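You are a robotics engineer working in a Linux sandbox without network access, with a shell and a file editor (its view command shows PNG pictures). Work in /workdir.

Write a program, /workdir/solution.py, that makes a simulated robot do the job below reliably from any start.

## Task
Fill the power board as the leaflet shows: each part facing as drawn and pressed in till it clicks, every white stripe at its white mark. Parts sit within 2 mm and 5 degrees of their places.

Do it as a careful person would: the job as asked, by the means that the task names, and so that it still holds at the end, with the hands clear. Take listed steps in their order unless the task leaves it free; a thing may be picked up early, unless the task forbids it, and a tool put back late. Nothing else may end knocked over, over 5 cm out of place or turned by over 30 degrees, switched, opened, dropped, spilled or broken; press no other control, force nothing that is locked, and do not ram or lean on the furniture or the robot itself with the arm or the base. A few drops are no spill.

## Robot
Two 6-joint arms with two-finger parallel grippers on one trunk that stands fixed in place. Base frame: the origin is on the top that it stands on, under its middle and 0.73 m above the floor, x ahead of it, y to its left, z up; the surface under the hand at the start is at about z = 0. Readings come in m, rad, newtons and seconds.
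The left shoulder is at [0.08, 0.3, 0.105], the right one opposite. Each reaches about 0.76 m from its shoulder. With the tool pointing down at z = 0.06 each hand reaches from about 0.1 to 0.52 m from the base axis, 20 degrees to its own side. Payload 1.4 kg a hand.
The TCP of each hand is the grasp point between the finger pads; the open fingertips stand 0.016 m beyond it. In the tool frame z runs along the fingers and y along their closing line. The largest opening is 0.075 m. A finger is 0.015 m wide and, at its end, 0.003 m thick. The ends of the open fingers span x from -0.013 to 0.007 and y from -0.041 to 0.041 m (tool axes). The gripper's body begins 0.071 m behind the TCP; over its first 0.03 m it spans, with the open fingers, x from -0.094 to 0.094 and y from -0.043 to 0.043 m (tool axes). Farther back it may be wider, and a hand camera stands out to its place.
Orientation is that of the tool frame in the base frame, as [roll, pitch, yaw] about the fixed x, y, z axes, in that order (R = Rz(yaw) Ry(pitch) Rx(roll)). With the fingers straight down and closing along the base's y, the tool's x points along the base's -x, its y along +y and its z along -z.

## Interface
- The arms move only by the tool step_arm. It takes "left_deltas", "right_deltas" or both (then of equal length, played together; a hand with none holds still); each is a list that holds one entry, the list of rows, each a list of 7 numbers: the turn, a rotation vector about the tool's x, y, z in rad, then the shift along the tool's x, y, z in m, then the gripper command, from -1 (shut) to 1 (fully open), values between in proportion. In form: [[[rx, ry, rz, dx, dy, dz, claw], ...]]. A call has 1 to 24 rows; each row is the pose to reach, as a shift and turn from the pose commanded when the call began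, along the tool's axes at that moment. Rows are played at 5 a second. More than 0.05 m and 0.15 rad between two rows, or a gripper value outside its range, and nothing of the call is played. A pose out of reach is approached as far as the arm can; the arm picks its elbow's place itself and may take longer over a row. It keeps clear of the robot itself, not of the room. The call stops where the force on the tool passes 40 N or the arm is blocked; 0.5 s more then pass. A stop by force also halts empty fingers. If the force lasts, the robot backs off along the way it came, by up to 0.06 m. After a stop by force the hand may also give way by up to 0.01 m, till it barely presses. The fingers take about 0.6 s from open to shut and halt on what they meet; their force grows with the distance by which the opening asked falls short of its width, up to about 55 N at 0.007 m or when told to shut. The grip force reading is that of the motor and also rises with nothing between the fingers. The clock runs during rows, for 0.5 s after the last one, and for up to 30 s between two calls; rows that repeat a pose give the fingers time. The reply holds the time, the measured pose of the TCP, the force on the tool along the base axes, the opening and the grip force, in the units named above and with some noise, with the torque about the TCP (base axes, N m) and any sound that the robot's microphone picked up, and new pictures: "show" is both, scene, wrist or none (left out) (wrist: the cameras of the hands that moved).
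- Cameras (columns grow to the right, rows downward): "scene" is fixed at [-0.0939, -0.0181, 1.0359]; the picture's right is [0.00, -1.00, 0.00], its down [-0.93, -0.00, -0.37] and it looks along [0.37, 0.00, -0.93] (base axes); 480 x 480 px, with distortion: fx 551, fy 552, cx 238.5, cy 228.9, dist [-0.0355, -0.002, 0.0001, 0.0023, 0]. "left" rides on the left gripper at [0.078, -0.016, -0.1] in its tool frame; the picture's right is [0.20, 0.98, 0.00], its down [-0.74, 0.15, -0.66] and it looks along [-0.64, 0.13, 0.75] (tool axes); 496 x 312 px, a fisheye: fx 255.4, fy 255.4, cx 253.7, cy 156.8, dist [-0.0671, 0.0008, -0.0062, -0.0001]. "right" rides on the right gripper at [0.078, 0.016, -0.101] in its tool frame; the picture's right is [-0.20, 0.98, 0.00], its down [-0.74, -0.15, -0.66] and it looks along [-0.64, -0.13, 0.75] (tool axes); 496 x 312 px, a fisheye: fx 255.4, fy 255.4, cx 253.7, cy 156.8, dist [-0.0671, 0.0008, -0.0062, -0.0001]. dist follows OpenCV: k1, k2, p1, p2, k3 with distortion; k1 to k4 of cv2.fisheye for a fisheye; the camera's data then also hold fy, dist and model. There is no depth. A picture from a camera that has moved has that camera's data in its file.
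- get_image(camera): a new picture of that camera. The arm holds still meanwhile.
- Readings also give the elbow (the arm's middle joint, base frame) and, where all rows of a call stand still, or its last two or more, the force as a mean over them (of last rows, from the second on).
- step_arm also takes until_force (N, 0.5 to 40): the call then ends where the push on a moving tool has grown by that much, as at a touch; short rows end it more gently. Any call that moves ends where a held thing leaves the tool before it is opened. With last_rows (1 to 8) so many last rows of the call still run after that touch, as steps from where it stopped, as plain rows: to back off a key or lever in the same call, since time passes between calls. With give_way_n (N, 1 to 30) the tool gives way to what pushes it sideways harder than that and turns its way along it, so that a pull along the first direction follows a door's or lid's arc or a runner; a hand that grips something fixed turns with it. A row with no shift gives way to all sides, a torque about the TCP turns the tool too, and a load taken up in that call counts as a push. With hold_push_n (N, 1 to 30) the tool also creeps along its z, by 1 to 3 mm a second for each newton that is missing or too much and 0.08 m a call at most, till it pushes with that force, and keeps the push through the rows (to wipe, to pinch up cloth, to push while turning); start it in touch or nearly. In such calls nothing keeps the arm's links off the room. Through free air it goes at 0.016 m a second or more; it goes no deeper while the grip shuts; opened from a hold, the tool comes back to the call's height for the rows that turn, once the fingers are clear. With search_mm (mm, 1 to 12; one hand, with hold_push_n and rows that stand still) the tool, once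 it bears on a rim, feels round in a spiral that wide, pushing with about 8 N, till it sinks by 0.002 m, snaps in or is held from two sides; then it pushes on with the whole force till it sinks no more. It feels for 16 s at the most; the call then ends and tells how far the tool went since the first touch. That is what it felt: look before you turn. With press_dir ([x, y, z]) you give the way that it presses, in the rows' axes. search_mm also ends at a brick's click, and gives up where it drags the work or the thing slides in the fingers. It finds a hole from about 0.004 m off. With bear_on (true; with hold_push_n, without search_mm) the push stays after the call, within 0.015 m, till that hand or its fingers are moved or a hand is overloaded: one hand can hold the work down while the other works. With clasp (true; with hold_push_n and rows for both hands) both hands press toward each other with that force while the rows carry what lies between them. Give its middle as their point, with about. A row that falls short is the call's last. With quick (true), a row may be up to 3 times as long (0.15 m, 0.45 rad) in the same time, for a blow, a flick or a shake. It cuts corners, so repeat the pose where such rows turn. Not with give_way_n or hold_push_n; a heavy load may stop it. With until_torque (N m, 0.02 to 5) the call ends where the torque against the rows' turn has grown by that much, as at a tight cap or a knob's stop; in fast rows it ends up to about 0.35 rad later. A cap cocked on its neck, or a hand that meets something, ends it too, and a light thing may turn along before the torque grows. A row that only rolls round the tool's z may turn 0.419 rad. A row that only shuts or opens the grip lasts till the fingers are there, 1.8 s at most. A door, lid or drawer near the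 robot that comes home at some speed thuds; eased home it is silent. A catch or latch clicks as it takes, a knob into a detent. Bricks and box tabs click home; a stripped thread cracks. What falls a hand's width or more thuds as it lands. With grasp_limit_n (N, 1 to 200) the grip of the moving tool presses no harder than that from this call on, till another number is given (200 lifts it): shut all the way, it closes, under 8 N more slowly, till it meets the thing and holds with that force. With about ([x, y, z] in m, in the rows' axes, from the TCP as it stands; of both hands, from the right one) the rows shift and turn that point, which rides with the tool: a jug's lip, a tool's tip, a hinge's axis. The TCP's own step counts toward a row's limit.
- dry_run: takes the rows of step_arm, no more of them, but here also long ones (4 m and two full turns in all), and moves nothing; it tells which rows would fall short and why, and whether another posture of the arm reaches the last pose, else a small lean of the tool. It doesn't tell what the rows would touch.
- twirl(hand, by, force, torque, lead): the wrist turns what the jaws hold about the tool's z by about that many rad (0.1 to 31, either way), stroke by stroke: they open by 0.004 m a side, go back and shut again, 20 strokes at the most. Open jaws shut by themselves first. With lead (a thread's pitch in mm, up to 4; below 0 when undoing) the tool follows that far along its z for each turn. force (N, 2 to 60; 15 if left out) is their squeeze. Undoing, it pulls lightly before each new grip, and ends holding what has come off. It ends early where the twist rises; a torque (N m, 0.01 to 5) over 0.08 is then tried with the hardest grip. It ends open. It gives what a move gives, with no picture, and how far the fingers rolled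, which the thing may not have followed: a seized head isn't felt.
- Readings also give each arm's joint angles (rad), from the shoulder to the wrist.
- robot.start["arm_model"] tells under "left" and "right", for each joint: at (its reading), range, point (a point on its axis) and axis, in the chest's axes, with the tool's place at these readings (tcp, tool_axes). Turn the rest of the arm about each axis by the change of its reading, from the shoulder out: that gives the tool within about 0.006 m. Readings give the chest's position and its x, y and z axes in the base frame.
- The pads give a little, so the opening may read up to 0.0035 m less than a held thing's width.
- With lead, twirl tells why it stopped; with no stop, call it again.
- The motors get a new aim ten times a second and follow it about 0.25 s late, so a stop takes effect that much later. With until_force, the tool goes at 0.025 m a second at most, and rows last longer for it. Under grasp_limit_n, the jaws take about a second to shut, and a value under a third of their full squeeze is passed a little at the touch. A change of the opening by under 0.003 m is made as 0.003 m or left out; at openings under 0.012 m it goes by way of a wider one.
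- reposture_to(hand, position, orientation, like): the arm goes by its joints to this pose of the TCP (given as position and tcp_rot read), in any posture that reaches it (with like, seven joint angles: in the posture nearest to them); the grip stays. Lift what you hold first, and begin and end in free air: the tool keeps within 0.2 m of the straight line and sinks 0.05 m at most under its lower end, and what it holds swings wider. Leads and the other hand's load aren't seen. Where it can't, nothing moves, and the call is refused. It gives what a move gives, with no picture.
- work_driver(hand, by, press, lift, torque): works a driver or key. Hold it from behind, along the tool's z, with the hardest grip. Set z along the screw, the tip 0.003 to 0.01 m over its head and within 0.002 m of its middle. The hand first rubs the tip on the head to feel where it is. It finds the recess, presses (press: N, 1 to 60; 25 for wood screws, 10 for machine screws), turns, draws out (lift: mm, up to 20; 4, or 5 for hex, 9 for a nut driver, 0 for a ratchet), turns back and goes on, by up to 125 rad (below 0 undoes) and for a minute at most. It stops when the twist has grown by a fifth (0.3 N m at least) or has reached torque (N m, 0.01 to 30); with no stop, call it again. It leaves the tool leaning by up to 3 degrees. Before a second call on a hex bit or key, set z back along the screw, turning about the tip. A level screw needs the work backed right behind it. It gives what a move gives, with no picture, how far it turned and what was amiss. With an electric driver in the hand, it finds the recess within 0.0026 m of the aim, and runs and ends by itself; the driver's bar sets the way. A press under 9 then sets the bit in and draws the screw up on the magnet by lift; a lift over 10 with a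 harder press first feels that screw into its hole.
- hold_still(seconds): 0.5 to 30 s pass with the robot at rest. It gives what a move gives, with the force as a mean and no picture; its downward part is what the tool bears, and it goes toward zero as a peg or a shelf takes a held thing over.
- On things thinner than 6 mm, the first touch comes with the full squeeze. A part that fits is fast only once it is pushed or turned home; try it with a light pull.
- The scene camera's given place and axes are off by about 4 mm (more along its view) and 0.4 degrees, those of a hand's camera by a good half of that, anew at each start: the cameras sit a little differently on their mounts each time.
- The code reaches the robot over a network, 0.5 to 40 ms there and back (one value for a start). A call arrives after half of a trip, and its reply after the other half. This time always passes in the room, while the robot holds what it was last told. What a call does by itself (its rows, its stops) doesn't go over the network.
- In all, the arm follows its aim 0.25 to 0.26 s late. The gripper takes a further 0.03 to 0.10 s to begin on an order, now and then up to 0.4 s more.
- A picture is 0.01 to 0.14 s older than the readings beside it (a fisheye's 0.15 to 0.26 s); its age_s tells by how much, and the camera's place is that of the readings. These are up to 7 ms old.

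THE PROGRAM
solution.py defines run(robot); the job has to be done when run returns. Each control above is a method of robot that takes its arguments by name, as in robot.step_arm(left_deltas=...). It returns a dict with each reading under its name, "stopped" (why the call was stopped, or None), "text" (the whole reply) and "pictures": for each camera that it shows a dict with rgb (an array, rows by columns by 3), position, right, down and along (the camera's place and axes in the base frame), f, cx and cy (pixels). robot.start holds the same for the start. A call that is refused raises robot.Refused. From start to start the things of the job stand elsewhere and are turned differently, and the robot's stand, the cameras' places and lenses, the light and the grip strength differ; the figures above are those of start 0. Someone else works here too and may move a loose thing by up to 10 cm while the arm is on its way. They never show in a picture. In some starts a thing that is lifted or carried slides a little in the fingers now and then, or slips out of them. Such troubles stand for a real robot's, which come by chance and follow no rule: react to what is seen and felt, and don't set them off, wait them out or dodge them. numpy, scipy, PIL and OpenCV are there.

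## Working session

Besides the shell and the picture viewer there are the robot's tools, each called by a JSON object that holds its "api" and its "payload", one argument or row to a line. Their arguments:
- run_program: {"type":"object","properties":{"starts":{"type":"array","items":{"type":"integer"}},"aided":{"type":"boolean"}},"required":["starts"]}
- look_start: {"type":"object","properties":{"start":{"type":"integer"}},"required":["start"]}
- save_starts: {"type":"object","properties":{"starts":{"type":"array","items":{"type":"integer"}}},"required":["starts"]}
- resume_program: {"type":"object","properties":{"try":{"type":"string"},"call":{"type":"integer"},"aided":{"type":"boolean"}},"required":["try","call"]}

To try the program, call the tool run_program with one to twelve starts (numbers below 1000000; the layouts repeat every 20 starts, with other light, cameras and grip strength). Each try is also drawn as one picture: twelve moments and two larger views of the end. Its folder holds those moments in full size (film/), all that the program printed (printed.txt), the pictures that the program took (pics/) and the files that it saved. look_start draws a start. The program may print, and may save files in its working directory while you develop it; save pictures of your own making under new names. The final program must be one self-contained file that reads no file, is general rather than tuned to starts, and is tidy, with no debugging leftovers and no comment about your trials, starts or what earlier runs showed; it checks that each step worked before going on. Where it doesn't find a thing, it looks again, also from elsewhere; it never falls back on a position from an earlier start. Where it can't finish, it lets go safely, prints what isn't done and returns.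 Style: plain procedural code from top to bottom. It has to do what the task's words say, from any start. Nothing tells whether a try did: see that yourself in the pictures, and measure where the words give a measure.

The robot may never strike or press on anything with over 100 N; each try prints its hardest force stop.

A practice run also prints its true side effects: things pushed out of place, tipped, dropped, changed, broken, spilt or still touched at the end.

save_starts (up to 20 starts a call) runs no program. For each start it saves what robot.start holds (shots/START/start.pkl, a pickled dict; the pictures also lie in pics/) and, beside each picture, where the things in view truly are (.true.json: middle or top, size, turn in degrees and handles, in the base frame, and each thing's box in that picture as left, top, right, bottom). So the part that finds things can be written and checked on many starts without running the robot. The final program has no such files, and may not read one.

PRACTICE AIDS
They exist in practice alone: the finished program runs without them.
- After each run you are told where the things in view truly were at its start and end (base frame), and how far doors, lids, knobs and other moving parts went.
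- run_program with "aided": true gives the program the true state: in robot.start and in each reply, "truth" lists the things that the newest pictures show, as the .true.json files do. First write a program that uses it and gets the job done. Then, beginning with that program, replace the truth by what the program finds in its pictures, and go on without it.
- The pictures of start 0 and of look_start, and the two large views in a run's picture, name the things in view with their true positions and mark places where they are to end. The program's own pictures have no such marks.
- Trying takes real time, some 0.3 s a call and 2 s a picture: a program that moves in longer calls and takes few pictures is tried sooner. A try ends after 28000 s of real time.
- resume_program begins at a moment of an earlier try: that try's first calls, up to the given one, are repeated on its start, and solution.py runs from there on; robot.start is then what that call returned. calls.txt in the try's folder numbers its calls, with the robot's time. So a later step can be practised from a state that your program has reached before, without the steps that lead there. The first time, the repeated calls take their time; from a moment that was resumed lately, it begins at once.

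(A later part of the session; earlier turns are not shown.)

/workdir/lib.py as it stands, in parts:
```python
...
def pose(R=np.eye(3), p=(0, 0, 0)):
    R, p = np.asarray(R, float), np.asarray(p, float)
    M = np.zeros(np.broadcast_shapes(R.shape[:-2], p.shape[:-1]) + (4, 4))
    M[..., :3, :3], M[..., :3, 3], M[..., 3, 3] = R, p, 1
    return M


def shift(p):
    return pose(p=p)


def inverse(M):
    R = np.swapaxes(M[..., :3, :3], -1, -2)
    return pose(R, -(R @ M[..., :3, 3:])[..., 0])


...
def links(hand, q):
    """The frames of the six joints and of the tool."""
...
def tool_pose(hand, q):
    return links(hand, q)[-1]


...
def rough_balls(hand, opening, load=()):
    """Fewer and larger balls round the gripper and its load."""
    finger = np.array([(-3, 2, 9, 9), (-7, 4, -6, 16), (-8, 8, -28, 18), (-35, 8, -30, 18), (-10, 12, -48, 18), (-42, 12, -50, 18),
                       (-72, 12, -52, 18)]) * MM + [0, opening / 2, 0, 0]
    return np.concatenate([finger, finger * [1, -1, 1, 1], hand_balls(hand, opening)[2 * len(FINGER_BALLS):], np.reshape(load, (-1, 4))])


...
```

```bash
cd /workdir; awk '/^FILL 11/{f=1} f' runs/020_start15/trace.txt | grep -v -e 'view#' -e 'fit#' | cut -c1-260 | grep -A9 -e '^PICK' | head -75
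```

```text
PICK right capacitor 485.9
    489.7 follow/travel   l p[300.5,418.6,170.4] e[-11,-19,19,5,11,-19] f[3.1,1.7,2.4] w44.6
    491.2 grip/pick   r p[394.0,138.2,123.8] e[-5,22,-11,14,-4,-6] f[-3.0,-4.1,-1.4] w48.6
    493.8 follow/travel   r p[161.1,273.3,108.2] e[-2,-17,-11,-3,-17,-10] f[2.1,8.4,3.3] w48.6
    495.8 follow/glide out of reach ['right hand out of reach,approached as far as the arm can: row 1 (row 1: the arm would meet the other arm; short by 0.018 m and 0.035 rad)'] r p[160.3,273.8,105.3] e[0,0,0,0,0,0] f[1.4,4.4,1.9] w48.6
    496.5 follow/settle out of reach ['right hand out of reach,approached as far as the arm can: row 1 (row 1: the arm would meet the other arm; short by 0.029 m and 0.035 rad)'] r p[160.4,274.1,105.2] e[0,0,0,0,0,0] f[2.1,4.6,2.0] w48.6
  settle [1.6,0.5,-0.2][27.8,-13.9,57.9] -> [1.6,0.5,-0.2][27.9,-13.8,57.5]
    498.1 follow/glide out of reach ['right hand out of reach,approached as far as the arm can: row 1 (row 1: the arm would meet the other arm; short by 0.025 m and 0.035 rad)'] r p[160.3,274.0,104.9] e[0,0,0,0,0,0] f[2.0,4.6,2.4] w48.6
    498.8 follow/settle out of reach ['right hand out of reach,approached as far as the arm can: row 1 (row 1: the arm would meet the other arm; short by 0.027 m and 0.035 rad)'] r p[160.3,274.0,104.8] e[0,0,0,0,0,0] f[1.7,3.6,2.9] w48.6
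  settle [1.8,0.4,-0.4][27.9,-13.4,78.4] -> [1.8,0.4,-0.4][27.9,-13.4,78.4]
--
PICK left capacitor 514.6
    519.4 grip/pick   l p[175.7,310.0,76.2] e[2,-10,4,12,16,-14] f[2.2,1.2,-0.3] w48.6
    520.6 follow/travel out of reach ["left hand out of reach,approached as far as the arm can: row 3 (row 3: the arm would meet the robot's body; short by 0.004 m and 0.07 rad)"] l p[162.3,301.5,76.5] e[0,0,0,0,0,0] f[2.4,-0.6,0.5] w48.6
    522.2 follow/travel out of reach ["left hand out of reach,approached as far as the arm can: row 2 (row 2: the arm would meet the robot's body; short by 0.003 m and 0.052 rad)"] l p[161.8,301.7,76.4] e[0,0,0,0,0,0] f[3.0,0.1,0.4] w48.6
    523.9 follow/travel out of reach ["left hand out of reach,approached as far as the arm can: row 2 (row 2: the arm would meet the robot's body; short by 0.004 m and 0.052 rad)"] l p[162.0,301.3,76.3] e[0,0,0,0,0,0] f[2.1,-0.6,0.1] w48.6
    525.6 follow/travel out of reach ["left hand out of reach,approached as far as the arm can: row 2 (row 2: the arm would meet the robot's body; short by 0.004 m and 0.035 rad)"] l p[161.4,301.2,76.0] e[0,0,0,0,0,0] f[3.3,0.2,0.1] w48.6
    527.0 follow/travel out of reach ["left hand out of reach,approached as far as the arm can: row 1 (row 1: the arm would meet the robot's body; short by 0.003 m and 0.017 rad)"] l p[161.4,301.0,76.0] e[0,0,0,0,0,0] f[1.7,-0.3,0.5] w48.6
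    528.7 follow/travel out of reach ["left hand out of reach,approached as far as the arm can: row 2 (row 2: the arm would meet the robot's body; short by 0.004 m and 0.035 rad)"] l p[161.4,300.8,76.0] e[0,0,0,0,0,0] f[1.8,-0.3,0.9] w48.6
    532.0 follow/travel   l p[300.5,420.4,169.0] e[-9,8,-15,-12,-14,11] f[-2.8,-1.7,-2.8] w48.6
    534.3 follow/travel out of reach ["left hand out of reach,approached as far as the arm can: row 9 (row 9: the arm would meet the robot's body; short by 0.006 m and 0.07 rad)"] l p[162.6,301.0,78.5] e[0,0,0,0,0,0] f[2.4,0.1,-0.8] w48.6
--
PICK left capacitor 558.4
    563.2 grip/pick   l p[175.6,299.2,79.4] e[12,8,7,12,-9,-1] f[1.0,0.4,0.9] w48.5
    567.3 follow/travel   l p[153.5,360.4,93.0] e[-11,-12,3,17,15,3] f[1.8,1.8,0.4] w48.5
    570.6 follow/glide   l p[151.4,354.3,45.0] e[7,15,9,-16,9,13] f[-1.2,0.7,1.5] w48.5
    571.7 follow/settle   l p[152.0,353.9,43.3] e[9,13,6,-12,10,12] f[-1.0,-0.4,1.8] w48.5
  settle [0.2,-0.0,-0.3][-0.9,-1.2,1.0] -> [0.3,-0.1,-0.0][-0.1,-0.5,-0.4]
    574.6 follow/glide   l p[152.2,363.5,54.3] e[-4,11,-10,19,12,-8] f[0.2,-3.2,0.1] w48.5
    575.9 follow/glide   l p[153.5,380.0,73.6] e[-3,9,-10,18,10,-7] f[0.1,-3.1,-1.4] w48.5
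=> Pl?
 way left 44 21.2 over w35 hold5.9 take w35 hold4.2
--
PICK left capacitor 575.9
    578.4 grip/pick   l p[153.0,379.7,74.0] e[-2,8,-10,15,10,-5] f[0.2,-3.0,-0.2] w48.5
    582.5 follow/travel out of reach ["left hand out of reach,approached as far as the arm can: row 5 (row 5: the arm would meet the robot's body; short by 0.007 m and 0.052 rad)"] l p[163.2,301.6,73.1] e[0,0,0,0,0,0] f[0.0,0.4,0.3] w48.5
    584.0 follow/travel out of reach ["left hand out of reach,approached as far as the arm can: row 1 (row 1: the arm would meet the robot's body; short by 0.005 m and 0.035 rad)"] l p[163.3,301.6,73.2] e[0,0,0,0,0,0] f[1.2,1.5,1.4] w48.5
    585.4 follow/travel out of reach ["left hand out of reach,approached as far as the arm can: row 1 (row 1: the arm would meet the robot's body; short by 0.004 m and 0.035 rad)"] l p[163.3,301.6,73.0] e[0,0,0,0,0,0] f[0.9,1.1,1.5] w48.5
    587.1 follow/travel out of reach ["left hand out of reach,approached as far as the arm can: row 2 (row 2: the arm would meet the robot's body; short by 0.005 m and 0.052 rad)"] l p[163.3,301.1,73.2] e[0,0,0,0,0,0] f[-0.3,0.9,1.7] w48.5
    588.5 follow/travel out of reach ["left hand out of reach,approached as far as the arm can: row 1 (row 1: the arm would meet the robot's body; short by 0.004 m and 0.035 rad)"] l p[163.1,301.1,73.0] e[0,0,0,0,0,0] f[0.6,0.4,0.7] w48.5
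    590.0 follow/travel out of reach ["left hand out of reach,approached as far as the arm can: row 1 (row 1: the arm would meet the robot's body; short by 0.004 m and 0.035 rad)"] l p[163.1,300.9,73.0] e[0,0,0,0,0,0] f[0.4,0.2,0.6] w48.5
    593.2 follow/travel   l p[300.8,420.5,170.8] e[-7,3,-3,-21,-13,8] f[-2.9,-2.7,-2.2] w48.5
    595.6 follow/travel out of reach ["left hand out of reach,approached as far as the arm can: row 9 (row 9: the arm would meet the robot's body; short by 0.007 m and 0.087 rad)"] l p[162.5,300.9,73.6] e[0,0,0,0,0,0] f[2.8,-0.3,0.1] w48.5
--
PICK left capacitor 630.4
    635.2 grip/pick   l p[187.4,312.3,71.3] e[6,15,4,14,-10,-3] f[-0.7,0.2,1.6] w49.0
    636.9 follow/travel out of reach ["left hand out of reach,approached as far as the arm can: row 5 (row 5: the arm would meet the robot's body; short by 0.003 m and 0.087 rad)"] l p[161.1,322.4,68.4] e[0,0,0,0,0,0] f[1.9,-0.9,0.8] w49.0
    638.5 follow/travel out of reach ["left hand out of reach,approached as far as the arm can: row 2 (row 2: the arm would meet the robot's body; short by 0.005 m and 0.105 rad)"] l p[162.3,322.9,67.9] e[0,0,0,0,0,0] f[2.3,-0.7,1.3] w49.0
    640.2 follow/travel out of reach ["left hand out of reach,approached as far as the arm can: row 2 (row 2: the arm would meet the robot's body; short by 0.004 m and 0.052 rad)"] l p[162.3,323.1,67.7] e[0,0,0,0,0,0] f[1.7,-0.3,0.2] w49.0
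    641.7 follow/travel out of reach ["left hand out of reach,approached as far as the arm can: row 1 (row 1: the arm would meet the robot's body; short by 0.004 m and 0.017 rad)"] l p[162.5,324.0,67.5] e[0,0,0,0,0,0] f[2.9,-0.5,1.3] w49.0
    643.3 follow/travel out of reach ["left hand out of reach,approached as far as the arm can: row 2 (row 2: the arm would meet the robot's body; short by 0.006 m and 0.052 rad)"] l p[162.7,324.2,67.2] e[0,0,0,0,0,0] f[1.9,-1.3,1.7] w49.0
    645.0 follow/travel out of reach ["left hand out of reach,approached as far as the arm can: row 2 (row 2: the arm would meet the robot's body; short by 0.006 m and 0.052 rad)"] l p[162.7,324.1,66.9] e[0,0,0,0,0,0] f[2.7,-1.2,0.8] w49.0
    648.3 follow/travel   l p[300.5,421.0,170.9] e[-5,5,-7,-16,13,17] f[-3.1,-2.3,-1.7] w49.0
    650.4 follow/travel out of reach ["left hand out of reach,approached as far as the arm can: row 8 (row 8: the arm would meet the robot's body; short by 0.004 m and 0.035 rad)"] l p[162.0,326.6,68.5] e[0,0,0,0,0,0] f[1.5,0.6,1.9] w49.0
--
PICK left capacitor 659.6
    664.2 grip/pick   l p[175.4,328.0,81.3] e[-11,-16,7,15,10,7] f[2.2,0.0,-0.1] w49.0
    667.1 follow/travel out of reach ["left hand out of reach,approached as far as the arm can: row 11 (row 11: the arm would meet the robot's body; short by 0.004 m and 0.052 rad)"] l p[164.6,307.6,79.5] e[0,0,0,0,0,0] f[2.6,0.5,0.7] w49.0
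    668.5 follow/travel out of reach ["left hand out of reach,approached as far as the arm can: row 1 (row 1: the arm would meet the robot's body; short by 0.004 m and 0.035 rad)"] l p[164.9,308.0,79.5] e[0,0,0,0,0,0] f[2.1,0.5,0.4] w49.0
    670.0 follow/travel out of reach ["left hand out of reach,approached as far as the arm can: row 1 (row 1: the arm would meet the robot's body; short by 0.004 m and 0.035 rad)"] l p[164.6,307.7,79.0] e[0,0,0,0,0,0] f[3.1,-0.6,1.3] w49.0
    671.4 follow/travel out of reach ["left hand out of reach,approached as far as the arm can: row 1 (row 1: the arm would meet the robot's body; short by 0.004 m and 0.035 rad)"] l p[164.7,307.5,78.7] e[0,0,0,0,0,0] f[3.0,-0.1,1.2] w49.0
    672.9 follow/travel out of reach ["left hand out of reach,approached as far as the arm can: row 1 (row 1: the arm would meet the robot's body; short by 0.004 m and 0.035 rad)"] l p[164.7,307.7,78.5] e[0,0,0,0,0,0] f[2.3,0.6,1.6] w49.0
    674.6 follow/travel out of reach ["left hand out of reach,approached as far as the arm can: row 1 (row 1: the arm would meet the robot's body; short by 0.004 m and 0.035 rad)"] l p[164.0,307.9,78.2] e[0,0,0,0,0,0] f[3.1,0.3,-0.1] w49.0
    678.0 follow/travel   l p[299.6,420.3,168.2] e[-8,15,-27,-2,-16,9] f[-2.7,-2.1,-1.9] w49.0
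    680.4 follow/travel out of reach ["left hand out of reach,approached as far as the arm can: row 9 (row 9: the arm would meet the robot's body; short by 0.005 m and 0.052 rad)"] l p[162.5,309.4,78.2] e[0,0,0,0,0,0] f[2.6,0.7,0.1] w49.0
--
PICK right capacitor 689.3
    696.7 follow/travel   l p[298.6,418.7,168.3] e[-13,19,-30,-4,-19,-18] f[-2.9,-3.1,-2.1] w49.0
    697.9 grip/pick   r p[295.9,-419.4,170.7] e[-4,-5,6,2,0,-3] f[-0.3,0.1,-0.6] w48.5
    702.0 follow/travel   r p[165.8,274.2,97.0] e[-4,25,-52,20,-17,-12] f[1.0,4.4,1.6] w48.5
    703.9 follow/glide out of reach ['right hand out of reach,approached as far as the arm can: row 3 (row 3: the arm would meet the other arm; short by 0.035 m and 0.052 rad)'] r p[165.2,276.6,79.7] e[0,0,0,0,0,0] f[0.7,1.4,-0.8] w48.5
    704.6 follow/settle out of reach ['right hand out of reach,approached as far as the arm can: row 1 (row 1: the arm would meet the other arm; short by 0.026 m and 0.035 rad)'] r p[165.2,276.6,79.7] e[0,0,0,0,0,0] f[-0.5,-1.8,-1.6] w48.5
  settle [0.2,-0.5,0.5][15.7,-7.7,35.4] -> [0.1,-0.5,0.5][15.7,-7.6,35.5]
    707.0 follow/glide   r p[167.8,270.1,99.5] e[-9,-19,16,18,-23,-23] f[2.1,8.6,2.3] w48.5
    708.6 follow/glide   r p[177.4,249.5,125.8] e[-12,-11,3,31,-26,-26] f[2.1,7.9,1.9] w48.5
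```

```bash
cd /workdir; grep -n -A14 "^def joint_errors\|^def weight_torques" src/20_calib.py; cat > /tmp/df2.py <<'E'
from dry2 import *
from scipy.optimize import least_squares
def prep(S):
    q=np.array([s[1] for s in S]); L=links('left',q); H=np.array([rough_balls('left',s[3])*1000 for s in S]); G=L[-1]
    P=H[...,:3]@G[:,:3,:3].transpose(0,2,1)+G[:,None,:3,3]*1000; loc=lambda F:(P-F[:,None,:3,3]*1000)@F[:,:3,:3]
    return P-[60,300,0],loc(L[0]),loc(L[1]),H[...,3]
own=lambda S:[b for b in S if tool_pose('left',b[1])[1,3]>.1]
Bd=prep(own(B)); rng=np.random.default_rng(0); OK=own(OK); Od=prep([OK[i] for i in rng.choice(len(OK),2500,False)])
def boxd(p,c,half):
    o=abs(p-c)-half; return np.linalg.norm(np.maximum(o,0),axis=-1)+np.minimum(o.max(-1),0)
grp=np.array([0,1,2,3,4,5,6]*2+[7]*3+[8]*3+[9]*3+[10]*3+[11,11,12]+[13]*5+[14])
for mode in ('uniform','groups'):
  p0=np.r_[30., 17,76,36, 5,30,25,25, -5,13,2, np.zeros(15)]
  def dist(p,D,parts=False):
    F,A,U,r=D; m,hx,hy,top,cx,ax,ay,at,ux,uhx,uhy=p[:11]; r=r+m+(p[11:][grp] if mode=='groups' else 0)
    d=np.stack([boxd(F,[0,0,0],[hx,hy,top]),boxd(A,[cx,0,-100],[ax,ay,100+at]),boxd(U,[ux,0,132],[uhx,abs(uhy),132])],-1)-r[...,None]
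    return d if parts else d.min((1,2))
  def res(p): return np.r_[dist(p,Bd)+2,np.minimum(dist(p,Od)-1,0),(p-p0)*.1]
  p=least_squares(res,p0,loss='soft_l1',f_scale=2,max_nfev=40).x
  print(mode,p.round()); d=dist(p,Bd); print('boundary',np.percentile(d,[0,1,10,50,90,97,99,100]).round(1),'ok',np.percentile(dist(p,Od),[0,1,5]).round(1))
  D=dist(p,Bd,True); k=D.min(1).argmin(1); print([(i,int((k==i).sum()),np.percentile(d[k==i],[5,50,95]).round()) for i in range(5) if (k==i).any()])
  g=grp[D.min(2).argmin(1)]; print([(i,int((g==i).sum()),np.percentile(d[g==i],[5,50,95]).round().tolist()) for i in range(15) if (g==i).sum()>5])
E
PYTHONPATH=.:$PYTHONPATH python /tmp/df2.py
```

```text
33:def weight_torques(hand, q):
34-    """The torques that the arm's weight puts on its second to fifth joint."""
35-    frames = links(hand, q)
36-    axes = [frames[1][:3, 1], frames[2][:3, 1], frames[3][:3, 1], SIDE[hand] * frames[4][:3, 2]]
37-    moments = np.cumsum([9.81 * mass * carry(frames[k], middle) for k, mass, middle in MASSES[::-1]], 0)[::-1]
38-    weights = np.cumsum([9.81 * mass for _, mass, _ in MASSES[::-1]])[::-1]
39-    arms = [moments[j] - weights[j] * frames[j + 1][:3, 3] for j in range(4)]
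40-    return np.array([a[1] * r[0] - a[0] * r[1] for a, r in zip(axes, arms)])
41-
42-
43:def joint_errors(hand, q):
44-    """True less read joint angles."""
45-    errors = now.errors[ARM_ERRORS[hand]]
46-    return errors[:6] + np.r_[0, errors[12:16] * (weight_torques(hand, q) - USUAL_TORQUES), 0]
47-
48-
49-def camera_mount(hand):
50-    return now.mount[hand] @ nudge(now.errors[ARM_ERRORS[hand]][6:12])
51-
52-
53-def read_tool(hand):
54-    return pose(Rotation.from_euler("xyz", now.reading[hand + "_tcp_rot"]).as_matrix(), now.reading[hand + "_position"])
55-
56-
57-def read_joints(hand):
uniform [ 49. -12.  62.  32. -15.  10. -16.  30. -12.   6.  -0.   0.   0.   0.   0.   0.   0.   0.   0.   0.   0.   0.   0.   0.   0.   0.]
boundary [-20.  -17.   -9.3  -0.8   5.6   9.   11.1  88.3] ok [-13.4  -8.3  -0.9]
[(0, 255, array([-14.,  -0.,  10.])), (1, 13, array([-8., -2.,  2.])), (2, 680, array([-11.,  -1.,   6.]))]
[(0, 103, [-16.0, -2.0, 9.0]), (1, 79, [-12.0, -3.0, 6.0]), (2, 67, [-11.0, -3.0, 10.0]), (3, 31, [-11.0, -5.0, 2.0]), (4, 85, [-6.0, 1.0, 10.0]), (5, 15, [-4.0, -0.0, 6.0]), (6, 29, [-6.0, -1.0, 7.0]), (7, 16, [-1.0, 2.0, 8.0]), (8, 16, [-3.0, -0.0, 5.0]), (9, 26, [-5.0, -2.0, 4.0]), (10, 128, [-4.0, 3.0, 8.0]), (11, 19, [-3.0, 1.0, 6.0]), (13, 9, [-7.0, -4.0, -0.0]), (14, 325, [-14.0, -1.0, 5.0])]
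groups [ 49.  -9.  62.  31.  -5.  20. -39.   3.  10. -18.  -0.  -5.  -3.  -1.  -8.   4.   3.   2.   7.  -0.  -0.   6.   4.   0.   2.   0.]
boundary [-17.9 -15.5  -8.2  -1.1   5.1   8.7  12.9  82.5] ok [-12.3  -6.4  -0.1]
[(0, 254, array([-11.,  -1.,  11.])), (1, 14, array([-7., -3.,  1.])), (2, 680, array([-10.,  -1.,   5.]))]
[(0, 65, [-13.0, 0.0, 14.0]), (1, 95, [-9.0, -0.0, 8.0]), (2, 46, [-10.0, -2.0, 5.0]), (4, 124, [-9.0, -2.0, 5.0]), (5, 30, [-6.0, -2.0, 3.0]), (6, 32, [-8.0, -2.0, 5.0]), (7, 35, [-7.0, -2.0, 5.0]), (10, 180, [-9.0, -1.0, 3.0]), (11, 16, [-5.0, -1.0, 4.0]), (13, 13, [-11.0, -4.0, 3.0]), (14, 310, [-12.0, -0.0, 6.0])]
```

```bash
cd /workdir; cat > /tmp/df3.py <<'E'
from dry2 import *
from scipy.optimize import least_squares
def prep(S):
    q=np.array([s[1] for s in S]); L=links('left',q); G=L[-1].copy()
    mmM=lambda M:pose(M[:,:3,:3],M[:,:3,3]*1000)
    return mmM(shift([-.06,-.3,0])@G),mmM(inverse(L[1])@G),np.array([s[3] for s in S])*1000
own=lambda S:[b for b in S if tool_pose('left',b[1])[1,3]>.1]
Bd=prep(own(B)); rng=np.random.default_rng(0); OK=own(OK); Od=prep([OK[i] for i in rng.choice(len(OK),2000,False)])
def seg(p,c,half): return np.linalg.norm(np.maximum(abs(p-c)-half,0),axis=-1)
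# capsules: a(3) b(3) r ; first is finger (mirrored, moves with opening)
caps=np.array([[-3,2,5,-40,10,-50,20],[-13,0,-73,-76,0,-73,40],[-44,0,-80,-44,0,-140,35],[0,0,-116,81,-16,-108,22]],float)
p0=np.r_[caps.ravel(), 75,20,55, 100,55, -5,0,290,45]
t=np.linspace(0,1,5)[:,None]
def dist(p,D,parts=False):
    F,U,W=D; c=p[:28].reshape(4,7); hy,pz,pr,top,r1,ux,u0,u1,ur=p[28:]
    pts=[k[:3]+t*(k[3:6]-k[:3]) for k in c]; f=pts[0]+W[:,None,None]*np.array([0,.5,0]); n=len(W)
    P=np.concatenate([f,f*[1,-1,1]]+[np.broadcast_to(x,(n,5,3)) for x in pts[1:]],1); r=np.repeat(c[[0,0,1,2,3],6],5)
    tr=lambda M:P@M[:,:3,:3].transpose(0,2,1)+M[:,None,:3,3]
    a,b=tr(F),tr(U)
    d=np.stack([seg(a,[0,0,pz],[0,hy,0])-pr,seg(a,[0,0,0],[0,0,top])-r1,seg(b,[ux,0,(u0+u1)/2],[0,0,(u1-u0)/2])-ur],-1)-r[:,None]
    return d if parts else d.min((1,2))
def res(p): return np.r_[dist(p,Bd)+2,np.minimum(dist(p,Od)-1,0),(p-p0)*.05]
p=least_squares(res,p0,loss='soft_l1',f_scale=2,max_nfev=60).x
print(p[:28].reshape(4,7).round(),p[28:].round()); d=dist(p,Bd); print('boundary',np.percentile(d,[0,1,10,50,90,97,99,100]).round(1),'ok',np.percentile(dist(p,Od),[0,1,5]).round(1))
D=dist(p,Bd,True); k=D.min(1).argmin(1); g=D.min(2).argmin(1)//5; g[g==0]=1
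for i in range(3): print(i,[(j,int(m.sum()),np.percentile(d[m],[5,50,95]).round().tolist()) for j in range(1,5) if (m:=(k==i)&(g==j)).sum()>3])
E
time PYTHONPATH=.:$PYTHONPATH python /tmp/df3.py
```

```text
[[  -9.    0.  -17. -150.   -3. -221.   16.]
 [ -19.    1.  -89.  -71.   -2.  -91.   40.]
 [ -68.   -0.  -79.  -36.    0. -215.   27.]
 [ -13.    7.  -70.   78.  -19. -123.   12.]] [ 67.  44.  45. 114.  52.  18.   2. 290.  36.]
boundary [-18.5 -13.   -7.5  -1.5   6.1  11.7  14.3  88.5] ok [-10.1  -4.4   0.4]
0 [(1, 162, [-10.0, -1.0, 13.0]), (2, 50, [-11.0, -1.0, 18.0]), (4, 23, [-10.0, -2.0, 8.0])]
1 [(1, 47, [-8.0, -2.0, 7.0]), (4, 39, [-13.0, -2.0, 8.0])]
2 [(1, 75, [-10.0, -3.0, 8.0]), (2, 290, [-8.0, -2.0, 9.0]), (3, 10, [-5.0, -2.0, 0.0]), (4, 251, [-9.0, -1.0, 5.0])]
real	0m26.968s
user	0m31.063s
sys	0m0.104s
```

```bash
cd /workdir; cat > /tmp/df4.py <<'E'
exec(open('/tmp/df2.py').read().split('for mode')[0])
for m,tip in ((16,0),(22,0),(28,0)):
  p0=np.r_[27,86,46, 5,38,32,30, -5,22,8.]
  def dist(p,D,parts=False):
    F,A,U,r=D; hx,hy,top,cx,ax,ay,at,ux,uhx,uhy=p; r=r+m
    d=np.stack([boxd(F,[0,0,0],[abs(hx),hy,top]),boxd(F,[cx,0,0],[abs(ax),abs(ay),105+at]),boxd(U,[ux,0,132],[abs(uhx),abs(uhy),132])],-1)-r[...,None]
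    return d if parts else d.min((1,2))
  def res(p): return np.r_[dist(p,Bd)+2,np.minimum(dist(p,Od)-1,0),(p-p0)*.3]
  p=least_squares(res,p0,loss='soft_l1',f_scale=2,max_nfev=40).x
  print(m,p.round()); d=dist(p,Bd); print('boundary',np.percentile(d,[0,1,10,50,90,97,99,100]).round(1),'ok',np.percentile(dist(p,Od),[0,1,5]).round(1))
  D=dist(p,Bd,True); k=D.min(1).argmin(1); print([(i,int((k==i).sum()),np.percentile(d[k==i],[5,50,95]).round()) for i in range(5) if (k==i).any()])
  g=grp[D.min(2).argmin(1)]; print([(i,int((g==i).sum()),np.percentile(d[g==i],[5,50,95]).round().astype(int).tolist()) for i in range(15) if (g==i).sum()>5])
E
PYTHONPATH=.:$PYTHONPATH python /tmp/df4.py
```

```text
16 [21. 83. 49.  1. 24. 36. 16.  0. 27. 10.]
boundary [-22.6 -14.6  -8.6  -0.2  10.4  15.6  19.5  88.2] ok [-13.9  -6.9  -1. ]
[(0, 234, array([-12.,  -0.,   8.])), (1, 318, array([-10.,  -0.,  15.])), (2, 396, array([-11.,  -0.,  15.]))]
[(0, 113, [-16, -4, 6]), (1, 77, [-14, -1, 7]), (2, 68, [-10, -1, 7]), (3, 35, [-10, -5, 2]), (4, 88, [-8, 0, 14]), (5, 12, [-9, -2, 10]), (6, 34, [-7, 3, 11]), (7, 16, [-3, 5, 14]), (8, 15, [-5, 3, 13]), (9, 21, [-7, -2, 15]), (10, 114, [-4, 4, 17]), (11, 31, [-2, 10, 22]), (13, 16, [-9, -3, 14]), (14, 308, [-11, 0, 12])]
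22 [14. 80. 45. -0. 18. 32. 14. -3. 24.  7.]
boundary [-22.5 -14.1  -8.4  -0.3   9.3  14.1  18.   87.6] ok [-12.9  -6.7  -1. ]
[(0, 237, array([-13.,  -0.,   9.])), (1, 243, array([-9., -1., 13.])), (2, 468, array([-11.,  -0.,  14.]))]
[(0, 114, [-16, -4, 6]), (1, 66, [-13, -2, 5]), (2, 67, [-11, -2, 6]), (3, 32, [-10, -5, 3]), (4, 86, [-8, 0, 11]), (5, 13, [-8, -3, 10]), (6, 29, [-8, 1, 9]), (7, 18, [-3, 5, 13]), (8, 17, [-6, 3, 11]), (9, 27, [-5, 0, 12]), (10, 126, [-4, 4, 16]), (11, 31, [-1, 9, 20]), (13, 14, [-10, 1, 16]), (14, 308, [-12, -1, 11])]
28 [-9. 76. 41. -0. 10. 29. 12. -6. 21. -6.]
boundary [-21.6 -15.1  -8.4  -0.4   8.8  13.   15.8  87.5] ok [-12.8  -7.4  -0.9]
[(0, 243, array([-12.,  -0.,   9.])), (1, 167, array([-9., -1., 11.])), (2, 538, array([-12.,  -0.,  12.]))]
[(0, 105, [-15, -4, 7]), (1, 64, [-12, -3, 4]), (2, 72, [-11, -2, 5]), (3, 35, [-10, -5, 3]), (4, 84, [-7, 1, 9]), (5, 10, [-9, -2, 7]), (6, 30, [-7, 1, 9]), (7, 18, [-2, 3, 12]), (8, 16, [-6, 0, 10]), (9, 27, [-5, 1, 12]), (10, 125, [-4, 5, 15]), (11, 29, [0, 7, 15]), (13, 13, [-11, 1, 14]), (14, 320, [-12, -1, 9])]
```

```bash
cd /workdir; cat > /tmp/df4.py <<'E'
exec(open('/tmp/df2.py').read().split('for mode')[0])
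rough=np.array([18,14,12,10,16,14,15,20,18,18,20,16,10,13,19.])
for m,infl in ((18,0),(0,1)):
  p0=np.r_[27,86,46, 100,41, -5,25,10.,0,0]
  def dist(p,D,parts=False):
    F,A,U,r=D; hx,hy,top,pz,pr,ux,uhx,uhy,u0,px=p; r=r+m+infl*rough[grp]
    d=np.stack([boxd(F,[0,0,0],[abs(hx),hy,top]),np.linalg.norm(np.maximum(abs(F)-[0,0,pz],0),axis=-1)-pr,boxd(U,[ux,0,132+u0/2],[abs(uhx),abs(uhy),132-u0/2])],-1)-r[...,None]
    return d if parts else d.min((1,2))
  def res(p): return np.r_[dist(p,Bd)+2,np.minimum(dist(p,Od)-1,0),(p-p0)*.3]
  p=least_squares(res,p0,loss='soft_l1',f_scale=2,max_nfev=40).x
  print(m,p.round()); d=dist(p,Bd); print('boundary',np.percentile(d,[0,1,10,50,90,97,99,100]).round(1),'ok',np.percentile(dist(p,Od),[0,1,5]).round(1))
  D=dist(p,Bd,True); k=D.min(1).argmin(1); print([(i,int((k==i).sum()),np.percentile(d[k==i],[5,50,95]).round()) for i in range(5) if (k==i).any()])
  g=grp[D.min(2).argmin(1)]; print([(i,int((g==i).sum()),np.percentile(d[g==i],[5,50,95]).round().astype(int).tolist()) for i in range(15) if (g==i).sum()>5])
E
PYTHONPATH=.:$PYTHONPATH python /tmp/df4.py
```

```text
18 [ 17.  82.  48. 144.  21.  -8.  26.  15. -22.   0.]
boundary [-22.1 -14.7  -7.8  -0.9   5.9   9.   13.   88.3] ok [-12.2  -6.2  -0. ]
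[(0, 240, array([-12.,  -0.,   9.])), (1, 48, array([-8., -1.,  9.])), (2, 660, array([-10.,  -1.,   7.]))]
[(0, 103, [-14, -2, 7]), (1, 77, [-14, -5, 4]), (2, 70, [-12, -3, 4]), (3, 50, [-12, -5, 1]), (4, 92, [-6, 1, 7]), (5, 20, [-6, 0, 3]), (6, 28, [-8, -2, 6]), (7, 16, [-5, 0, 7]), (8, 8, [-6, -4, -2]), (9, 26, [-8, -3, 7]), (10, 119, [-9, 1, 9]), (11, 28, [-5, -2, 5]), (13, 17, [-8, 4, 16]), (14, 294, [-10, 1, 8])]
0 [ 18.  85.  48. 125.  22.  -7.  27.  13. -23.   0.]
boundary [-24.5 -14.   -7.5  -1.    5.3   8.5  13.3  86.1] ok [-13.7  -6.5  -0.3]
[(0, 249, array([-12.,  -1.,   8.])), (1, 54, array([-8., -1., 14.])), (2, 645, array([-10.,  -1.,   6.]))]
[(0, 155, [-15, -3, 6]), (1, 51, [-11, -4, 6]), (2, 25, [-7, -1, 6]), (3, 17, [-7, -2, 6]), (4, 99, [-6, 0, 6]), (5, 13, [-4, 0, 5]), (6, 29, [-6, 0, 8]), (7, 26, [-8, -2, 6]), (8, 13, [-6, -4, 5]), (9, 26, [-9, -3, 3]), (10, 169, [-9, -1, 6]), (11, 26, [-5, -1, 5]), (14, 298, [-11, 0, 9])]
```

```bash
cd /workdir; awk '/^FILL 7/{f=1} f' runs/020_start1/trace.txt | grep -e 'view#' -e 'fit#' -e '=>' -e '^PICK' -e ' way' | cut -c1-150 | head -50;  awk '/^FILL 9/{f=1} f' runs/020_start15/trace.txt | grep -e 'fit#' -e '=>' -e '^PICK' -e '^HAND' | cut -c1-150 | head -44
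```

```text
  view#97 right m11 examine/take_stock
  view#98 right m12 examine/take_stock
=> E1.1 [462,-294,7] [ 0. -7. -7. -7.]
  fit#39 examine
 way left 0 None
 way right 124 11.6 twice w54 hold4.1 take w12 hold6.3
PICK right control card 525.4
  view#99 right m49 pick/take_up
  fit#40 contr s0.47 t[-0.2,0.3,-0.4] d[0.3,-0.0,0.0] [0.0,-7.0,-7.0,-7.0] true[1,0,-1]y154t90
=> Pr?
  view#100 right m14 examine/take_stock
  view#101 right m18 examine/take_stock
=> E1.3 [463,-294,6] [ 0. -7. -7. -7.]
  fit#41 examine
 way left 0 None
 way right 136 11.7 twice w54 hold4.1 take w12 hold7.4
PICK right control card 542.1
  view#102 right m46 pick/take_up
  fit#42 contr s0.51 t[-0.4,-0.6,-0.6] d[-0.4,0.1,0.1] [0.0,-7.0,-7.0,-7.0] true[1,0,0]y154t90
=> Pr?
  view#103 right m44 examine/take_stock
  view#104 right m17 examine/take_stock
=> E1.2 [463,-294,7] [ 0. -7. -7. -7.]
  fit#43 examine
 way left 0 None
 way right 137 11.3 twice w54 hold4.1 take w12 hold6.0
PICK right control card 552.9
  view#105 right m47 pick/take_up
  fit#44 contr s0.52 t[-0.3,-0.2,-0.3] d[-0.3,-0.0,-0.1] [0.0,-7.0,-7.0,-7.0] true[1,0,-1]y154t90
=> Pr?
  view#106 right m30 examine/take_stock
  view#107 right m32 examine/take_stock
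=> E1.0 [463,-294,7] [ 0. -7. -7. -7.]
  fit#45 examine
 way left 0 None
 way right 138 11.6 twice w54 hold4.1 take w12 hold7.4
PICK right control card 569.0
  view#108 right m49 pick/take_up
  fit#46 contr s0.50 t[0.4,-0.3,-0.5] d[-0.3,0.1,-0.0] [0.0,-7.0,-7.0,-7.0] true[1,0,-1]y154t90
  view#109 right m37 pick/take_up
  fit#47 contr s0.46 t[-0.0,0.2,-0.1] d[0.1,0.1,-0.1] [0.0,-7.0,-7.0,-7.0] true[1,0,-1]y154t90
=> Pr!
  view#110 right m25 examine/take_stock
  view#111 right m24 examine/take_stock
=> E1.2 [459,-290,8] [ 0. -7. -7. -7.]
  fit#48 examine
 way left 0 None
 way right 115 13.1 twice w40 hold5.0 take w54 hold5.5
PICK right control card 606.0
  view#112 right m4 pick/take_up
=> E1.3(6/0) [473,125,16] [ 0.  -0.  -0.  -0.1]
  fit#0 examine
=> E1.1 [254,232,22] [ 0.  -4.3 -7.  -7. ]
  fit#1 examine
=> E1.1 [151,320,18] [ 0.  -4.4 -7.  -7. ]
  fit#2 examine
PICK right capacitor 159.2
  fit#3 capac s0.92 t[-168.8,-61.2,0.7] d[0.6,7.1,1.3] [-1.67,-3.92] true[0,-2,1]y82t90
=> Pr?
PICK right capacitor 172.5
  fit#4 capac s1.25 t[-0.9,-0.2,-0.4] d[0.9,0.6,0.9] [-5.28,-7.0] true[-1,0,0]y-140t103
  fit#5 capac s1.09 t[-0.0,0.1,-9.2] d[0.3,0.2,0.2] [-5.13,-7.0] true[-1,0,0]y-140t103
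=> Pr?
PICK right capacitor 190.5
  fit#6 capac s0.97 t[-0.1,0.3,0.4] d[-0.0,-0.3,-0.3] [-1.31,-7.0] true[0,-2,1]y82t90
  fit#7 capac s0.70 t[-0.9,-0.7,-0.2] d[-8.2,0.8,0.8] [-0.23,-7.0] true[-1,-1,0]y172t90
=> Pr?
PICK right capacitor 211.1
  fit#8 capac s0.87 t[1.7,-0.3,41.2] d[1.6,6.4,1.2] [-0.05,-7.0] true[-3,-7,-1]y172t90
=> Pr?
PICK left capacitor 217.1
  fit#9 capac s1.16 t[-0.2,-0.5,100.7] d[-2.0,-8.3,-0.6] [-0.92,-6.92] true[-1,1,0]y172t90
=> Pl?
PICK left capacitor 228.7
  fit#10 capac s1.19 t[0.1,0.4,1.5] d[0.3,-0.1,-0.3] [-5.31,-7.0] true[-1,2,0]y172t90
  fit#11 capac s1.09 t[-0.3,-0.1,0.0] d[0.2,-0.1,-0.0] [-7.0,-7.0] true[-1,2,0]y172t90
  fit#12 capac s1.07 t[0.1,-0.1,-3.6] d[-0.1,-0.1,-2.0] [-7.0,-7.0] true[-1,1,0]y173t90
=> Pl
HAND_OVER left capacitor 249.5
  fit#13 capac s1.00 t[0.0,-0.0,1.0] d[0.0,0.1,-0.2] [-7.0,-7.0] true[-1,1,1]y7t121
  fit#14 capac s1.05 t[0.6,0.2,0.1] d[-1.6,0.6,1.9] [-4.8,-7.0] true[0,0,-1]y7t121
  fit#15 capac s0.89 t[146.5,102.7,3.4] d[2.5,2.2,-1.4] [-1.88,-1.25] true[-3,-1,3]y7t121
=> Hl?
=> Dl?
=> E0.9 [160,150,18] [ 0. -7. -7. -7.]
  fit#16 examine
PICK right capacitor 295.2
  fit#17 relay s1.23 t[-1.2,0.2,0.1] d[1.3,0.5,-1.2]  true[0,-1,-1]y10t90
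  fit#18 capac s1.30 t[3.3,-1.3,-3.8] d[-0.1,-0.5,-0.1] [-7.0,-7.0] true[0,0,0]y133t90
  fit#19 relay s1.20 t[0.2,0.5,-0.6] d[0.0,0.4,-0.7]  true[-1,-1,0]y10t90
  fit#20 capac s1.25 t[0.6,-0.4,-1.9] d[-0.2,-0.2,0.0] [-7.0,-7.0] true[0,0,0]y133t90
  fit#21 capac s1.06 t[-0.3,0.6,0.1] d[1.4,0.8,3.9] [-7.0,-7.0] true[0,-2,-1]y132t90
=> Pr
HAND_OVER right capacitor 322.2
```

```bash
cd /workdir; awk '/^FILL 1/{f=1} f' runs/020_start1/trace.txt | awk '/^PICK/{f=1} f' | grep -e 'fit#' -e '=>' -e '^PICK' -e '^HAND' -e ' way' -e close_on -e settle\ \\[ -e 'view#' | cut -c1-170 | head -48
```

```text
PICK right fuse 360.4
  view#71 right m11 pick/take_up
  fit#12 capac s1.18 t[0.2,-0.7,-0.2] d[1.2,2.0,0.2]  true[-2,-2,0]y-42t90
  fit#13 fuse s0.69 t[-0.2,0.0,-1.0] d[0.1,-0.2,-0.2]  true[0,0,-1]y34t0
  settle [-0.1,0.1,0.0][0.8,0.5,0.6] -> [-0.1,0.1,0.0][0.8,0.5,0.6]
  view#72 right m21 pick/take_up
  fit#14 capac s0.89 t[-0.7,0.1,0.2] d[0.4,0.1,0.2]  true[-2,-2,0]y-42t90
  fit#15 fuse s0.91 t[0.2,-0.1,0.8] d[0.8,0.3,-0.3]  true[-1,-1,0]y34t0
  settle [-0.1,-0.2,-0.1][-0.9,0.9,0.6] -> [-0.1,-0.2,-0.1][-0.9,0.9,0.6]
    378.5 grip/close_on   r p[465.4,-154.4,18.4] e[4,19,-15,-12,-10,6] f[-4.1,-2.0,0.0] w8.3
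  view#73 right m3 hold_look/pick
  fit#16 fuse s0.56 t[0.8,0.0,-0.7] d[-0.5,-0.1,-0.8]  true[-1,0,-1]y34t3
=> Pr
 way right 1 20.6 twice w8 hold5.0 take w10 hold3.9
HAND_OVER right fuse 381.6
  view#74 right m3 hold_look/hand_over
  fit#17 fuse s0.34 t[-1.9,0.0,0.0] d[0.5,1.1,-1.3]  true[0,-1,1]y51t105
  view#75 left m0 hand_over/bring_on
  fit#18 fuse s0.75 t[2.2,0.3,-0.7] d[-0.4,0.1,1.9]  true[0,-1,0]y51t105
  settle [-0.1,0.5,-0.6][0.6,0.7,1.2] -> [-0.1,0.0,0.1][-0.6,-0.2,-0.4]
  view#76 left m0 hand_over/bring_on
  fit#19 fuse s0.88 t[1.9,-0.2,-0.7] d[-0.3,0.0,1.6]  true[0,-1,0]y51t105
  settle [0.1,-0.1,-0.1][-0.2,0.7,0.1] -> [0.1,-0.1,-0.1][-0.2,0.7,0.1]
    404.6 grip/close_on   l p[367.1,-21.8,148.8] e[4,14,-15,17,8,-6] f[-2.1,1.7,0.5] w13.2
    405.9 grip/close_on   l p[367.2,-21.9,147.5] e[4,11,-15,17,9,-6] f[-2.3,1.7,0.7] w24.4
  view#77 right m3 hold_look/hand_over
  fit#20 fuse s0.79 t[28.3,-0.1,-5.0] d[-4.1,17.8,-5.9]  true[4,-19,7]y51t105
=> Hr!
 way right 1 14.0 twice w8 hold5.0 take w10 hold4.1
HAND_OVER right fuse 407.7
  view#78 right m3 hold_look/hand_over
  fit#21 fuse s0.51 t[-4.4,-0.0,0.6] d[-0.7,-2.1,-1.2]  true[-13,-14,6]y-3t87
  view#79 left m26 hand_over/bring_on
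  fit#22 fuse s0.19 t[-0.6,-0.0,0.5] d[2.4,-1.6,4.0]  true[-15,-12,2]y-3t87
  settle [0.2,0.0,0.3][-0.2,-3.2,0.5] -> [-0.2,0.1,-0.4][0.4,-0.0,-0.9]
  view#80 left m27 hand_over/bring_on
  fit#23 fuse s0.31 t[0.2,-0.2,3.2] d[3.1,-1.7,4.6]  true[-15,-12,2]y-3t87
  settle [0.0,-0.1,-0.0][0.1,0.2,0.9] -> [0.0,-0.1,-0.0][0.1,0.2,0.9]
    427.7 grip/close_on   l p[384.9,11.9,129.5] e[7,12,-14,-17,7,-13] f[-1.8,1.6,0.7] w0.0
    429.0 grip/close_on   l p[385.0,11.5,130.2] e[6,12,-13,-12,8,-11] f[-1.8,2.6,1.0] w24.1
  view#81 right m4 hold_look/hand_over
  fit#24 fuse s0.91 t[4.8,0.1,-5.0] d[-0.9,2.0,-3.2]  true[-12,-15,8]y-3t87
=> Hr!
 way right 1 14.7 twice w9 hold5.0 take w10 hold4.3
HAND_OVER right fuse 430.7
  view#82 right m0 hold_look/hand_over
  fit#25 fuse s0.94 t[-1.1,-0.1,-5.4] d[-1.8,-3.3,-0.7]  true[13,-10,11]y63t93
  view#83 left m5 hand_over/bring_on
```

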